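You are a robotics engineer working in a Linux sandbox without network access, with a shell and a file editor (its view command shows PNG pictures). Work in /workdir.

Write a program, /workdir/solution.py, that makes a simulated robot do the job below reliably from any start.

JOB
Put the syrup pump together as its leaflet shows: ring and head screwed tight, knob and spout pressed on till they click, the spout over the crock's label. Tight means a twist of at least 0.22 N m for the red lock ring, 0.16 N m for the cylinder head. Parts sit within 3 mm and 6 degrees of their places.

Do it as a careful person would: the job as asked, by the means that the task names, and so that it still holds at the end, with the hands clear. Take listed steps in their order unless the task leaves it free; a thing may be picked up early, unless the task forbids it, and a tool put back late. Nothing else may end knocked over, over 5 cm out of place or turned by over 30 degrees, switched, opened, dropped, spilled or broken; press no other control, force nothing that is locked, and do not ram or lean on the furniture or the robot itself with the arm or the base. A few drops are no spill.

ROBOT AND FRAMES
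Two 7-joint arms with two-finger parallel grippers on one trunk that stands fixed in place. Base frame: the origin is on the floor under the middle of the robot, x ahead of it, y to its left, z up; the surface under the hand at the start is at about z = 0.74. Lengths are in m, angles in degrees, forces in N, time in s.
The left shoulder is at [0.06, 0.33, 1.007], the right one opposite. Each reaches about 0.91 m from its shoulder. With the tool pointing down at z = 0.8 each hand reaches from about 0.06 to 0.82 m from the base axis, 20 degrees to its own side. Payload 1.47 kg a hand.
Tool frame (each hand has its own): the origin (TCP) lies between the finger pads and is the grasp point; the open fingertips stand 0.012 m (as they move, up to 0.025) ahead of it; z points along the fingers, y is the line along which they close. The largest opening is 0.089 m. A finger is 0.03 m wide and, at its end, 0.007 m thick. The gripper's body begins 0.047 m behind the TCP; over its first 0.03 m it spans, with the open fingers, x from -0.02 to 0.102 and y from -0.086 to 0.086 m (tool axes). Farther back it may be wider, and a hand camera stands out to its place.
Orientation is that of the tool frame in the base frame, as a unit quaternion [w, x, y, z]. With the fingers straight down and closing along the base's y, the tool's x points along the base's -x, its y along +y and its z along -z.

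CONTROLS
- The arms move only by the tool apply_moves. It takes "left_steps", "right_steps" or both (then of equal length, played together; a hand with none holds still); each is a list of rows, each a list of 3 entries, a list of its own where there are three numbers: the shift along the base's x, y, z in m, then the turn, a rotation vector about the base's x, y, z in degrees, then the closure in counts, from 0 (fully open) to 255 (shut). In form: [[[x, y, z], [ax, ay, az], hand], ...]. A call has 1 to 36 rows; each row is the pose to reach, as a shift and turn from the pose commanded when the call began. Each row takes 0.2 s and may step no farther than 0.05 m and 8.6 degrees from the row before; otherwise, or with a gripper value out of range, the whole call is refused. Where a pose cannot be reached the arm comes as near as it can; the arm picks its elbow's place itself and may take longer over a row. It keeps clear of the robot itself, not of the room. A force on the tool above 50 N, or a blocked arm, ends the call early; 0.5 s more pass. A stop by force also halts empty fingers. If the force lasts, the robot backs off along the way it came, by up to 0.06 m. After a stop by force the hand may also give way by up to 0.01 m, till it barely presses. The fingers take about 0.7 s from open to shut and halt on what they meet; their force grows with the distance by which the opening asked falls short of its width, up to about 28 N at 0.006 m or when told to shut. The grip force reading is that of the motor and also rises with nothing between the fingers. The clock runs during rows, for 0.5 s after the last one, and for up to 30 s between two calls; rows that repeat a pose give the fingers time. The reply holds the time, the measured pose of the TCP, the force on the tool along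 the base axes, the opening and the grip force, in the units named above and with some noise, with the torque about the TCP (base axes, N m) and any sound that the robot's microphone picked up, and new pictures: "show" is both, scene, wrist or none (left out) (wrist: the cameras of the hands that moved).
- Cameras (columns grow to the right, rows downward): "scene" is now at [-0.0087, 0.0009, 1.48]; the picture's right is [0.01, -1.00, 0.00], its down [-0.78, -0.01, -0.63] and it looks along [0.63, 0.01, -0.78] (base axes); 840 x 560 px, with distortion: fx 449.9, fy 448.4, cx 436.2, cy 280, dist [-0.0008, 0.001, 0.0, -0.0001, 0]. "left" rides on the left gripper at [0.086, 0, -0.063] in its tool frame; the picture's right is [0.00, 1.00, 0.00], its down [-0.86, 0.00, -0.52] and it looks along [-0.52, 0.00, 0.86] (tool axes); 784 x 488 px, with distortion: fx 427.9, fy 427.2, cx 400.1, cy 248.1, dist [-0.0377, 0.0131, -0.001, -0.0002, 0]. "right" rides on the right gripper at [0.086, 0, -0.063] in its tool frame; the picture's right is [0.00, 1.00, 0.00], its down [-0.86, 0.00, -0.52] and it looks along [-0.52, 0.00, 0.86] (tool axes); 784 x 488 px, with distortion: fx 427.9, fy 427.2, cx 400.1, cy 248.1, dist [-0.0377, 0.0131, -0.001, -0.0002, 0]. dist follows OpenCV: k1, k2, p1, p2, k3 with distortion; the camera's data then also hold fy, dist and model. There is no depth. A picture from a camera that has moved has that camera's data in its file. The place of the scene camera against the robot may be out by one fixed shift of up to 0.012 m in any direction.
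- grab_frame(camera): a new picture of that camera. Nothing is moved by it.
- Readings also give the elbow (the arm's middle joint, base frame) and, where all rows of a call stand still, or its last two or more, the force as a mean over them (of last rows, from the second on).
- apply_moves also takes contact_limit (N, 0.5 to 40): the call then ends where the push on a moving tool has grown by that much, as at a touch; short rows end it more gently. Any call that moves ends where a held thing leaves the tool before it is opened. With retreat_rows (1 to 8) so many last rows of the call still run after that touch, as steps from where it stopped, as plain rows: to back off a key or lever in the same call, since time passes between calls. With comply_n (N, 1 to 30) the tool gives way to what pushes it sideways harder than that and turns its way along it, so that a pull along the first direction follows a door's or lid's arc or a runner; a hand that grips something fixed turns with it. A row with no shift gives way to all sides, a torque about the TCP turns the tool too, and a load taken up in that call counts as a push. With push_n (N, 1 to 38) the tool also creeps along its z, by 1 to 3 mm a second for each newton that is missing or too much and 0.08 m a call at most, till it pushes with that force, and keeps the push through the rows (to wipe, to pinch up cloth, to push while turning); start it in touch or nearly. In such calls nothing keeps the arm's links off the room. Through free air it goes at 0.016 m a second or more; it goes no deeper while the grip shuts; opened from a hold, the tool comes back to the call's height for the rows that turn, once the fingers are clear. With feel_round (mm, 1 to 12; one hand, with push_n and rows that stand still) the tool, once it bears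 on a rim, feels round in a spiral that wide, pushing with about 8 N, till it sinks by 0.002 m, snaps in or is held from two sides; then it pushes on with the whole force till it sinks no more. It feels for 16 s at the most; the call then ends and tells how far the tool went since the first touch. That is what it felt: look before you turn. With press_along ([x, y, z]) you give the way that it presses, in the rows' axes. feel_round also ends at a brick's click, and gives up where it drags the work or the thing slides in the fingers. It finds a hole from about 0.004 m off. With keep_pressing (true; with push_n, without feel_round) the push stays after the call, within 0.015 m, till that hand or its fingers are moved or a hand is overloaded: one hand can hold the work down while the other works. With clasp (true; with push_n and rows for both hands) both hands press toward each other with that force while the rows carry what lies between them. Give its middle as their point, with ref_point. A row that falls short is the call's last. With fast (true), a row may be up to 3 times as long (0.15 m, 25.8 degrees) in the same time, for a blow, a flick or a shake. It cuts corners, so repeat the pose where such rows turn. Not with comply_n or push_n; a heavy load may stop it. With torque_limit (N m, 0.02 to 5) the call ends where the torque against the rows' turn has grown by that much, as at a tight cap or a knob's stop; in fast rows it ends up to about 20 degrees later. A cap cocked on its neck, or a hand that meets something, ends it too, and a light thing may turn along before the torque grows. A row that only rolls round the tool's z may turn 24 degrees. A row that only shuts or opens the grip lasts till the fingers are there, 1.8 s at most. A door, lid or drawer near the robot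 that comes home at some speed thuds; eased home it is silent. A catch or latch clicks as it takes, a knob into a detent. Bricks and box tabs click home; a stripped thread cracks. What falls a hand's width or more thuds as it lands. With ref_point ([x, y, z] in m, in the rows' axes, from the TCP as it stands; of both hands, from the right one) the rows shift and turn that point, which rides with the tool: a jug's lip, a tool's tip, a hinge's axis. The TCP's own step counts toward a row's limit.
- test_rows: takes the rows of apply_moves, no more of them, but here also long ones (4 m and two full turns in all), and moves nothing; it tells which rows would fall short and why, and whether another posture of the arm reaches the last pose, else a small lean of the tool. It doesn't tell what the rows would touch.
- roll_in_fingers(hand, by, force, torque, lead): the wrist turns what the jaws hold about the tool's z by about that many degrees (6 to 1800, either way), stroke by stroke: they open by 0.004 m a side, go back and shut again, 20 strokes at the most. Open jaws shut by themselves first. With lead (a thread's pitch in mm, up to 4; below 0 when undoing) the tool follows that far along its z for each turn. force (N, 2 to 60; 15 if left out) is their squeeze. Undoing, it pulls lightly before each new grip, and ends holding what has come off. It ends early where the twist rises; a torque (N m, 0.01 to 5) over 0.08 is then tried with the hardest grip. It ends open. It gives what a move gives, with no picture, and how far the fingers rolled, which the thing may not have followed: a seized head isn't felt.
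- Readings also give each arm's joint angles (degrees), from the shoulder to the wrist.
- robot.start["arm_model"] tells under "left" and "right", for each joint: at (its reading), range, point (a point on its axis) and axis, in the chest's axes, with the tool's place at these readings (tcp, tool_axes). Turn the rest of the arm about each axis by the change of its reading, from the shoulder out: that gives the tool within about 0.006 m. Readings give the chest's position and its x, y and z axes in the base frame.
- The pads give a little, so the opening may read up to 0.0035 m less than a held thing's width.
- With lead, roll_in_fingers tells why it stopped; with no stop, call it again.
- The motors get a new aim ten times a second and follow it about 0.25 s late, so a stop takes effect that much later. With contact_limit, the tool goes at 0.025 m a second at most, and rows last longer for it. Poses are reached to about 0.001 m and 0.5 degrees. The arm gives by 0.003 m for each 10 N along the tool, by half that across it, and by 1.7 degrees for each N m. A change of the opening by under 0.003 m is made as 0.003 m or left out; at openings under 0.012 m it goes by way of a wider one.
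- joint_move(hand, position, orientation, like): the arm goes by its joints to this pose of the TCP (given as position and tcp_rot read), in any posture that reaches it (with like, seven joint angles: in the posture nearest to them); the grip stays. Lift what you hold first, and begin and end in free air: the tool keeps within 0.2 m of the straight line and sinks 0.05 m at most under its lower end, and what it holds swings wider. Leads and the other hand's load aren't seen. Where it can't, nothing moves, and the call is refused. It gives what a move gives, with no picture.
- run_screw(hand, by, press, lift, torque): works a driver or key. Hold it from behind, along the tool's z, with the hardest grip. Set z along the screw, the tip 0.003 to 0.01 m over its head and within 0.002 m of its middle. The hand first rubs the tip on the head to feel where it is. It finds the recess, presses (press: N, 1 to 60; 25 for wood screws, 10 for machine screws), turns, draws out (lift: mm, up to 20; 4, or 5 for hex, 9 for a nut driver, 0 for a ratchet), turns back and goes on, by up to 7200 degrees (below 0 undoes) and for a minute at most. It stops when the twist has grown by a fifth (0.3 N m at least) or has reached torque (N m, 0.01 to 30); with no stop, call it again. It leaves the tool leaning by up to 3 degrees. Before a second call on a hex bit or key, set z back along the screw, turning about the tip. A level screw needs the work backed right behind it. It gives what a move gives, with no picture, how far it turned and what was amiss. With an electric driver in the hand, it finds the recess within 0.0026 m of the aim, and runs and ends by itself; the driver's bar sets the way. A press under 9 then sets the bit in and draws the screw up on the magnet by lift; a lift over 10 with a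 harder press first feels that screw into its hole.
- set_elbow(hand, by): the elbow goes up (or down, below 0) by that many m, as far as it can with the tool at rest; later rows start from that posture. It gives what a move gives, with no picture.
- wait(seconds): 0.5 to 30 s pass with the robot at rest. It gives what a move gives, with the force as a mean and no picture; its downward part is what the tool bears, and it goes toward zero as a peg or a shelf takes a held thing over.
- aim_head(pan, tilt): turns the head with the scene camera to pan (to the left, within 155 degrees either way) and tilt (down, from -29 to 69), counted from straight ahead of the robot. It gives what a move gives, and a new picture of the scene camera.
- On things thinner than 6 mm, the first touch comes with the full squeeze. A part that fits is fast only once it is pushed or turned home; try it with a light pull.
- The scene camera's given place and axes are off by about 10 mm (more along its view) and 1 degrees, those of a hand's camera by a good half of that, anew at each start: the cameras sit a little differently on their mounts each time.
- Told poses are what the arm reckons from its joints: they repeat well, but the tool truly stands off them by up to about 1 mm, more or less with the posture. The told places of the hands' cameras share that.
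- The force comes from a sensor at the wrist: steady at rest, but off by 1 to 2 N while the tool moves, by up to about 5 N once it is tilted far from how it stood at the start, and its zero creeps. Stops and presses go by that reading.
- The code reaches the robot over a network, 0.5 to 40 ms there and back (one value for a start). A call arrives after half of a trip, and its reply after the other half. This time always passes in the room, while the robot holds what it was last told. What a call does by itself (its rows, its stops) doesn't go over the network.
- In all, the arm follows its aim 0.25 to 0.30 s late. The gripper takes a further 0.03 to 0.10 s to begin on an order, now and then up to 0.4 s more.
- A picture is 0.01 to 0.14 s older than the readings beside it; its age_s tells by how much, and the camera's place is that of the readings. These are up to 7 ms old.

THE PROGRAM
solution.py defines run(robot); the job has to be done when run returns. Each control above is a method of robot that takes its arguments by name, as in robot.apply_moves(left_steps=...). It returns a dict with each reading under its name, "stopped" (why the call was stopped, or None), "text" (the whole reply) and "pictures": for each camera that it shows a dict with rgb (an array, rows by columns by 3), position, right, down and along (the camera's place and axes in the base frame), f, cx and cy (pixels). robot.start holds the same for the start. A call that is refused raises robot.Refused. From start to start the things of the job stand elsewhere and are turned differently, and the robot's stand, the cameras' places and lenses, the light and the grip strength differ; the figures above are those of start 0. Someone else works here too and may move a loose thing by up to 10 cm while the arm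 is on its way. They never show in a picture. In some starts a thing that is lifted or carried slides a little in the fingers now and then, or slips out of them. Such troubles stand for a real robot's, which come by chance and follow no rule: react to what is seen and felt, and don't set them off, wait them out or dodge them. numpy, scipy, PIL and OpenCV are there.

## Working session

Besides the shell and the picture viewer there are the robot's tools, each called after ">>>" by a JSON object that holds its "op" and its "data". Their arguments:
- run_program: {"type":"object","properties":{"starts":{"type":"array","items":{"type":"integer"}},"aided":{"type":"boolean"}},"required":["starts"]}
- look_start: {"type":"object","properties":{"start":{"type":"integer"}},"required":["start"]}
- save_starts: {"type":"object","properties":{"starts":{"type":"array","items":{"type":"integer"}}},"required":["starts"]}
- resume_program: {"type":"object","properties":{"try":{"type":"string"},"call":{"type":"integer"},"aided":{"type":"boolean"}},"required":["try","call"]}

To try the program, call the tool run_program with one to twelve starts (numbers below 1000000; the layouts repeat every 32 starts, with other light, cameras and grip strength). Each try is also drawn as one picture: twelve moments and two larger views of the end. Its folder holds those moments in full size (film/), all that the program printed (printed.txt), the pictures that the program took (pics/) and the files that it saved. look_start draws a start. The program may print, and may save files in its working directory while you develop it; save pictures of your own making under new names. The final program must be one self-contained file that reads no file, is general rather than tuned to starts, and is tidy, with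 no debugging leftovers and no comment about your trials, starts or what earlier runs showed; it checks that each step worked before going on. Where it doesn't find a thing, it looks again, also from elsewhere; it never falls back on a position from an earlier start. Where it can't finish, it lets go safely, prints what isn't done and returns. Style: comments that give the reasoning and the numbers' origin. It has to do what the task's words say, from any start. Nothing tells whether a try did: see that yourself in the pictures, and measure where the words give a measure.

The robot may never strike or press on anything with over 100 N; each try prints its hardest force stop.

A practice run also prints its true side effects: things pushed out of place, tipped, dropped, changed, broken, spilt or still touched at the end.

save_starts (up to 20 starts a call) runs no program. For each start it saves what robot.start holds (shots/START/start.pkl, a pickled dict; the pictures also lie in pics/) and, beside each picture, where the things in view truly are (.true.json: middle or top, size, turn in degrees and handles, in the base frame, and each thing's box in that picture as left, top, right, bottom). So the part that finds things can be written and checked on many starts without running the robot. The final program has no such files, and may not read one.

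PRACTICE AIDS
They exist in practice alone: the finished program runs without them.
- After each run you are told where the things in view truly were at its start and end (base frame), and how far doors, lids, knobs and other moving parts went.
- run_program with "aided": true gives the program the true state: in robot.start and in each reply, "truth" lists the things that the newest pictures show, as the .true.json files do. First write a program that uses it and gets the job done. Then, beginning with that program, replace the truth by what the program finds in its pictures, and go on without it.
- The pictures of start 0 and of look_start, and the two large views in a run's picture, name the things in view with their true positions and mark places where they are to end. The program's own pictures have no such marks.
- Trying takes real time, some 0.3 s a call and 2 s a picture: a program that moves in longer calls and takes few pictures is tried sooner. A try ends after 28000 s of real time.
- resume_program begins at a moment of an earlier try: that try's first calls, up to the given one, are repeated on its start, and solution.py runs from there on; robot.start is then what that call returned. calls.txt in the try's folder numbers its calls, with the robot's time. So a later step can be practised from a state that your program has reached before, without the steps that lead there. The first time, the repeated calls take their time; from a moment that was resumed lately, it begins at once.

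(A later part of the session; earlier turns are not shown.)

```bash
cd /workdir && cat dev/lib.py dev/exp_base.py dev/mk.sh; cat dev/exp9.py
```

```text
import pickle,glob,sys,time,os
for f in sorted(glob.glob('/workdir/src/*.py')): exec(compile(open(f).read(),f,'exec'))
np.set_printoptions(suppress=True,linewidth=200,precision=3)
def crop(v,shape,T,size=300,others=(),pad=1.25,draw=True):
    P,n,w=v.outline(shape,T,others); c=v.project(P if len(P)>20 and others else carry(T,shape.skin)); m=(c.min(0)+c.max(0))/2; r=(c.max(0)-c.min(0)).max()/2*pad; k=size/2/r
    A=np.array([[k,0,size/2-k*m[0]],[0,k,size/2-k*m[1]]])
    im=cv2.warpAffine(v.rgb,A,(size,size),flags=cv2.INTER_CUBIC)[:,:,::-1].copy()
    if draw and len(P):
        d,q=v.edges_near(P,n,2)
        for u,g in zip(v.project(P),q*np.exp(-(d/1.6)**2)): cv2.circle(im,tuple(np.round((A@[*u,1])*8).astype(int)),6,(0,255,0) if g>.3 else (255,0,255),-1,cv2.LINE_AA,3)
    return im
def sheet(ims,cols,f='/workdir/dev/a.png'):
    ims=list(ims)
    while len(ims)%cols: ims.append(0*ims[0])
    cv2.imwrite(f,np.vstack([np.hstack(ims[i:i+cols]) for i in range(0,len(ims),cols)]))
def dif(A,B): return np.r_[turn_vector(A[:3,:3]@B[:3,:3].T),(A-B)[:3,3]*1e3].round(2)
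TOLD={'left':pose(turn(Y,-0.14)@CAMERA[:3,:3],[.08552,.00007,-.06221]),'right':pose(turn(Y,-0.14)@CAMERA[:3,:3],[.08764,-.0002,-.06468])}
FC=pickle.load(open('/workdir/dev/fc.pkl','rb')); TR=pickle.load(open('/workdir/dev/truth.pkl','rb'))
SH={'syrup crock':CROCK,'pump body':BODY,'crock cover':COVER,'red lock ring':RING,'portion collar':COLLAR,'cylinder head':HEAD,'pump knob':KNOB,'plunger':PLUNGER,'pump spout':SPOUT,'pump spring':SPRING,'large valve ball':LARGE_BALL,'small valve ball':SMALL_BALL}
def truepose(t):
    shape=SH[t['name']]; Rm=turn(Z,t['yaw']-90); T=pose(Rm,np.array(t['centre'])-Rm@shape.middle); T[2,3]=t['foot_top_z'][0]; return T
def D(x): return pose(Rotation.from_rotvec(np.radians(x[:3])).as_matrix(),np.array(x[3:6])*1e-3)
import json
def loadpic(f):
    p=json.load(open(f[:-4]+'.json')); p['rgb']=cv2.imread(f)[:,:,::-1].copy(); return p
def tune(make,p0,cases,slack,steps=(.4,.2,.1),keys=None):
    """cases: list of (pose, views[, others]); coordinate search on summed match"""
    p=dict(p0); cases=[list(c) for c in cases]
    def ev(p,upd=False):
        sh=make(**p); t=0
        for c in cases:
            F,m=fit(sh,c[0],c[1],slack,2.5 if upd else 1,*c[2:]); t+=m
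            if upd: c[0]=F
        return t/len(cases)
    for st in steps:
        ev(p,True); best=ev(p)
        for k in keys or p:
            for sg in(1,-1):
                moved=False
                while True:
                    q=dict(p); q[k]=round(q[k]+sg*st,2); m=ev(q)
                    if m>best+3e-4: p,best,moved=q,m,True
                    else: break
                if moved: break
        print(st,round(best,3),p,flush=True)
    return p,cases
import pickle, os, traceback
SH={'syrup crock':CROCK,'pump body':BODY,'crock cover':COVER,'red lock ring':RING,'portion collar':COLLAR,'cylinder head':HEAD,'pump knob':KNOB,'plunger':PLUNGER,'pump spout':SPOUT,'pump spring':SPRING,'large valve ball':LARGE_BALL,'small valve ball':SMALL_BALL}
np.set_printoptions(suppress=True,linewidth=200,precision=4)
OUT=open('log.txt','w')
def log(*a): print(*a,file=OUT,flush=True)
class R:
    def __init__(s,robot,n=0): s.r=robot; s.n=n; s.last=robot.start; s.Refused=robot.Refused; s.truth=[]
    def __getattr__(s,k):
        def f(**kw):
            s.n+=1
            r=getattr(s.r,k)(**kw)
            if 'left_position' in r: s.last=r
            if r['stopped']: log('   STOP',s.n,k,r['stopped'][:200])
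            s.truth=r.get('truth',[])
            return r
        return f
TOLD={'left':pose(turn(Y,-0.14)@CAMERA[:3,:3],[.08552,.00007,-.06221]),'right':pose(turn(Y,-0.14)@CAMERA[:3,:3],[.08764,-.0002,-.06468])}
class Arm:
    def __init__(s,rb,h,start):
        s.rb,s.h=rb,h; s.c=0; s.sg=1 if h=='left' else -1
        s.chain=Chain(start['arm_model'][h],pose(np.array(start['chest axes']).T,start['chest position'])); s.cam=CAMERA
        s.park=pose(turn(Z,-60*s.sg)@DOWN,[0.3,0.5*s.sg,1.08])
    def g(s,k): return np.array(s.rb.last[s.h+'_'+k])
    @property
    def tool(s): return pose(Rotation.from_quat(s.g('tcp_rot'),scalar_first=True).as_matrix(),s.g('position'))
    def say(s,tag,r=None):
        r=s.rb.last
        log(s.rb.n,tag,'t',r['time_s'],s.g('position'),'hd %.1f ln %.1f'%(heading(s.tool),180-lean(s.tool)),'F',s.g('contact_force'),'T',s.g('torque'),'w',s.g('width'),s.g('grip_force'),'|',{k:v for k,v in r.items() if not k.startswith(('left_','right_','chest','head pan','left joints','right joints','stopped in')) and k not in('time_s','stopped','text','pictures','truth','arm_model')})
    def jm(s,T):
        q,ok=s.chain.solve(T[None]); assert ok[0],(T,q)
        s.rb.joint_move(hand=s.h,position=T[:3,3].tolist(),orientation=Rotation.from_matrix(T[:3,:3]).as_quat(scalar_first=True).tolist(),like=q[0].tolist())
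    def rows(s,rows,**kw): return s.rb.apply_moves(**{s.h+'_steps':[[list(map(float,a)),list(map(float,b)),int(s.c)] for a,b in rows]},**kw)
    def move(s,T,step=0.03,**kw):
        d=T[:3,3]-s.tool[:3,3]; w=turn_vector(T[:3,:3]@s.tool[:3,:3].T); n=min(36,int(max(norm(d)/step,norm(w)/8))+1)
        return s.rows([(d*(i+1)/n,w*(i+1)/n) for i in range(n)],**kw)
    def by(s,d,step=0.03,**kw): return s.move(shifted(s.tool,d),step,**kw)
    def still(s,n=2,**kw): return s.rows([([0,0,0],[0,0,0])]*n,**kw)
    def grip(s,w):
        s.c=int(np.clip(round((WIDEST-w)/0.00035),0,255)) if w>0 else 255; return s.still(1)
    def look(s):
        s.rb.wait(seconds=0.5); p=s.rb.grab_frame(camera=s.h)['pictures'][s.h]; tool=told_camera(p)@inverse(TOLD[s.h])
        v=View(p,tool@s.cam,tool,float(s.g('width'))); v.pic=p; return v
def view(t,dist,yaw,pitch):
    Rm=turn(Z,yaw)@turn(Y,31-pitch)@DOWN
    return pose(Rm,np.array(t)-dist*Rm@CAMERA[:3,2]-Rm@CAMERA[:3,3])
def truepose(t):
    shape=SH[t['name']]; Rm=turn(Z,t['yaw']-90); T=pose(Rm,np.array(t['centre'])-Rm@shape.middle); T[2,3]=t['foot_top_z'][0]; return T
def tell(rb,*names):
    for t in rb.truth:
        if t['name'] in (names or SH): log('   true',t['name'],t['centre'],'yaw',t['yaw'],'tilt',t['tilt'],t['foot_top_z'],{k:v for k,v in t.items() if k not in('name','centre','yaw','tilt','foot_top_z','box','size')})
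def true(rb,name,i=0): return truepose([t for t in rb.truth if t['name']==name][i])
def down(p,yaw=0): return pose(turn(Z,yaw)@DOWN,p)
def locate(a,name,T,yaw=0,i=0,others=(),slack=(.01,.01,1,2,2,.3),focus=None,hs=(0.10,0.05)):
    sh=SH[name]; top=carry(T,np.r_[0,0,sh.height] if focus is None else focus); vs=[]
    a.jm(down([min(top[0]-0.04,0.6),top[1],max(1.06,top[2]+hs[0])],yaw))
    for hh in hs: a.move(down(top+hh*Z,yaw)); vs.append(a.look())
    c=[truepose(t) for t in a.rb.truth if t['name']==name]
    T0=min(c,key=lambda U:norm(U[:3,3]-T[:3,3])) if c else T
    if name=='pump spring': return T0
    F,m=fit(sh,T0,vs,slack,3,others); log('   fit',name,F[:3,3],'%.1f'%heading(F),'m %.2f'%m,'vs true',(F-T0)[:3,3]*1e3); return F
def pick(a,T,p,yaw,opening,lift):
    G=down(carry(T,p),yaw); a.grip(opening); a.move(shifted(G,0.03*Z)); a.move(G,contact_limit=5); a.move(G); a.say('at grasp'); a.grip(0); a.say('shut')
    held=inverse(a.tool)@T; a.look(); a.by(0.02*Z,0.005); a.still(3); a.say('lifted'); a.by([-0.03,0,lift]); return held
def inhand(a,name,held,slack=(1,3,1,2,.3,1)):
    v=a.look(); F,m=fit(SH[name],v.tool@held,[v],slack,4,axes=v.tool[:3,:3],pivot=carry(inverse(held),[0,0,.012])); n=inverse(v.tool)@F
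    log('   inhand',name,'m %.2f'%m,turn_vector(n[:3,:3]@held[:3,:3].T),(n-held)[:3,3]*1e3); return n
def save(name,rb,arms,start,**kw): pickle.dump(dict(n=rb.n,start={k:v for k,v in start.items() if k!='pictures'},cam={h:a.cam for h,a in arms.items()},c={h:a.c for h,a in arms.items()},**kw),open(name+'.pkl','wb')); log('SAVED',name,rb.n)
def restore(robot,path):
    d=pickle.load(open(path,'rb')); rb=R(robot,d['n']); arms={h:Arm(rb,h,d['start']) for h in('left','right')}
    for h,a in arms.items(): a.cam=d['cam'][h]; a.c=d['c'][h]
    return rb,arms,d
def begin(robot):
    rb=R(robot); st=robot.start; arms={h:Arm(rb,h,st) for h in('left','right')}; L,Rr=arms['left'],arms['right']
    Rr.jm(Rr.park); L.jm(L.park); rb.grab_frame(camera='scene')
    W={}
    for t in rb.truth+st['truth']:
        if t['name'] in SH and not any(norm(truepose(t)[:3,3]-U[:3,3])<.005 for U in W.values()): W[t['name']+('2' if t['name'] in W else '')]=truepose(t)
    c=W['syrup crock'][:3,3]
    for a in(Rr,L):
        a.jm(down([c[0]-0.05,c[1]+a.sg*.07,0.99],-60*a.sg)); sh=[]
        for w in(WIDEST,0.054,0.019): a.grip(w); v=a.look(); sh.append((v.pic,v.opening))
        a.cam,q=camera_in_tool(sh); log('cal',a.h,q); a.grip(WIDEST)
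        if a is Rr: a.jm(a.park)
    return rb,st,arms,W
def align(a,T,tip):
    a.move(shifted(T,0.004*Z))
    for dz in(0.002,0):
        e=carry(shifted(T,dz*Z),tip)-carry(a.tool,tip); e[:2]*=0.6; a.rows([(e,[0,0,0])])
    log('   align',(carry(T,tip)-carry(a.tool,tip))*1e3,turn_vector(T[:3,:3]@a.tool[:3,:3].T))
def extra(r): return ' / '.join(l for l in r['text'].split('\n') if not l.startswith(('left_','right_','time_s','chest','head pan','left joints','right joints')))

def high(a): a.by(.035*Z); a.by([-0.04,.04*a.sg,1.02-a.tool[2,3]])

DATA=[]
def keep(tag,vs,**kw): DATA.append(dict(tag=tag,views=[(v.pic,v.camera,v.tool,v.opening) for v in vs],**kw)); pickle.dump(DATA,open('data.pkl','wb'))
def measure(a,name,T,yaw,others=(),slack=(.01,.01,1,3,3,2),focus=None,hh=.06,sh=None):
    sh=sh or SH[name]; top=carry(T,np.r_[0,0,sh.height] if focus is None else focus); vs=[]
    r=(top-a.chain.shoulder)[:2]; a.jm(down([*(a.chain.shoulder[:2]+r*min(1,.6/norm(r))),1.02],yaw))
    for d in(-45,45,0): a.move(down(top+hh*Z,yaw+d)); vs.append(a.look())
    c=[truepose(t) for t in a.rb.truth if t['name']==name]
    T0=min(c,key=lambda U:norm(U[:3,3]-T[:3,3])) if c else T
    if name=='pump spout': T0=turned(shifted(T0,.003*Z),turn(T0[:3,1],3),carry(T0,sh.middle))
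    F,m=fit(sh,T0,vs,slack,3,others); log('   fit',name,F[:3,3],'%.1f'%heading(F),'m %.2f'%m,'vs true',((F-T0)[:3,3]*1e3).round(1)); keep(name,vs,F=F,T0=T0); return F

TOP=Shape(Turned([(15.3,109),(19,109),(18.6,127),(17.3,128.6),(15.3,128.6)],(-40,0)),Turned([(7.9,96),(11,96),(11,127.3),(10,128.6),(7.9,128.6)],(50,0)))
def pump(a,W,yaw,hh=.06):
    B=W['pump body']; B=W['pump body']=measure(a,'pump body',B,yaw,slack=(.05,.05,1,3,3,2),focus=[-.04,0,.1286],sh=TOP,hh=hh); high(a); return B
def fetch(a,W,name,yaw,z,opening,spot,key=None,gap=.004,w=0,hh=.07,yaw2=None,others=(),target=None):
    a.grip(WIDEST); P=measure(a,name,W[key or name],yaw,hh=hh); B=W['pump body']
    G=down(carry(P,[0,0,z]),yaw); a.grip(opening); a.move(shifted(G,0.03*Z)); a.move(G,0.01); vb=a.look(); P,m=fit(SH[name],P,[vb],(.01,.01,.1,.5,.5,.5),1.5); a.grip(w); a.say('shut '+name)
    v0=a.look(); held=inverse(vb.tool)@P; log('   held',held[:3,3]*1e3,m); held[1,3]=0; a.by(0.08*Z); tg=carry(B,spot); a.by([-.03,0,tg[2]+z+.02-a.tool[2,3]])
    T=down(tg,yaw if yaw2 is None else yaw2); T=shifted(T,tg-carry(T,held[:3,3])); a.move(shifted(T,0.02*Z)); a.move(shifted(T,.012*Z)); v=a.look()
    B2,m=fit(target or TOP,B,[v],(.05,.05,1,2,2,2),3,[(SH[name],v.tool@held)]); log('   hover',((B2-B)[:3,3]*1e3).round(1),m); W['pump body']=B2; T=shifted(T,carry(B2,spot)-tg)
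    align(a,shifted(T,gap*Z),held[:3,3]); keep('held '+name,[vb,v0,v,a.look()],held=held,B=B2); tell(a.rb,name,'red lock ring'); return T
CYL=[-.04,0,.1286]
#!/bin/bash
# usage: mk.sh exp.py -> solution.py
cd /workdir; cat src/00_head.py src/10_geom.py src/20_shapes.py src/25_parts.py src/28_hand.py src/30_view.py src/50_chain.py dev/exp_base.py "$@" > solution.py; python -c "
import os; os.chdir('/tmp'); exec(open('/workdir/solution.py').read())"
def curve(a,n,step,lim,tag):
    z0=a.tool[2,3]; out=[]
    for i in range(n):
        r=a.rows([([0,0,-step],[0,0,0])]*3); f=a.g('contact_force')[2]; out.append('%.1f:%.1f%s'%((z0-a.tool[2,3])*1e3,f,' '+str(r['heard']) if 'heard' in r else ''))
        if abs(f)>lim or 'heard' in r: break
    log(tag,'from',z0,' '.join(out))
def run(robot):
    rb,arms,d=restore(robot,'/workdir/runs/018_start9/s16.pkl'); W=d['W']; st=d['start']; a=arms['right']; top=W['top']; rb.n=680; a.c=111
    B=shifted(W['pump body'],[.0015,.001,0]); a.by(.02*Z); a.grip(.03)
    T=B@down([.05,0,.112+.028+.028],0); a.move(shifted(T,.03*Z)); a.move(T,.005); a.grip(0); a.say('shut'); a.look(); tell(rb,'pump spout')
    a.by(-.01*Z,.002,contact_limit=4); curve(a,30,.0015,38,'spout'); a.look(); tell(rb,'pump spout'); curve(a,10,.003,38,'spout more'); a.look(); tell(rb,'pump spout')
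    a.by(.012*Z,.004); a.say('relaxed')
    for i in range(3): a.rows([([0,0,0],[0,0,3])]*3); a.say('twist')
    a.look(); tell(rb,'pump spout','pump body')
    a.grip(.03); a.by(.1*Z); a.look(); tell(rb,'pump spout'); a.grip(0)
    T=B@down([-.04,0,.206+.025],0); a.move(shifted(T,.02*Z)); a.move(shifted(T,-.005*Z),.003,contact_limit=4); a.say('touch'); log(T[:3,3])
    curve(a,30,.0015,40,'knob'); a.look(); tell(rb,'pump knob','plunger'); curve(a,10,.003,38,'knob more'); a.by(.03*Z); a.look(); tell(rb)
    a.grip(WIDEST); high(a)
    for yaw,p in((90,60),(60,45),(120,45)):
        try: a.jm(view(carry(B,[.03,0,.14]),.24,yaw,p)); keep('end',[a.look()],B=B)
        except AssertionError: pass
```

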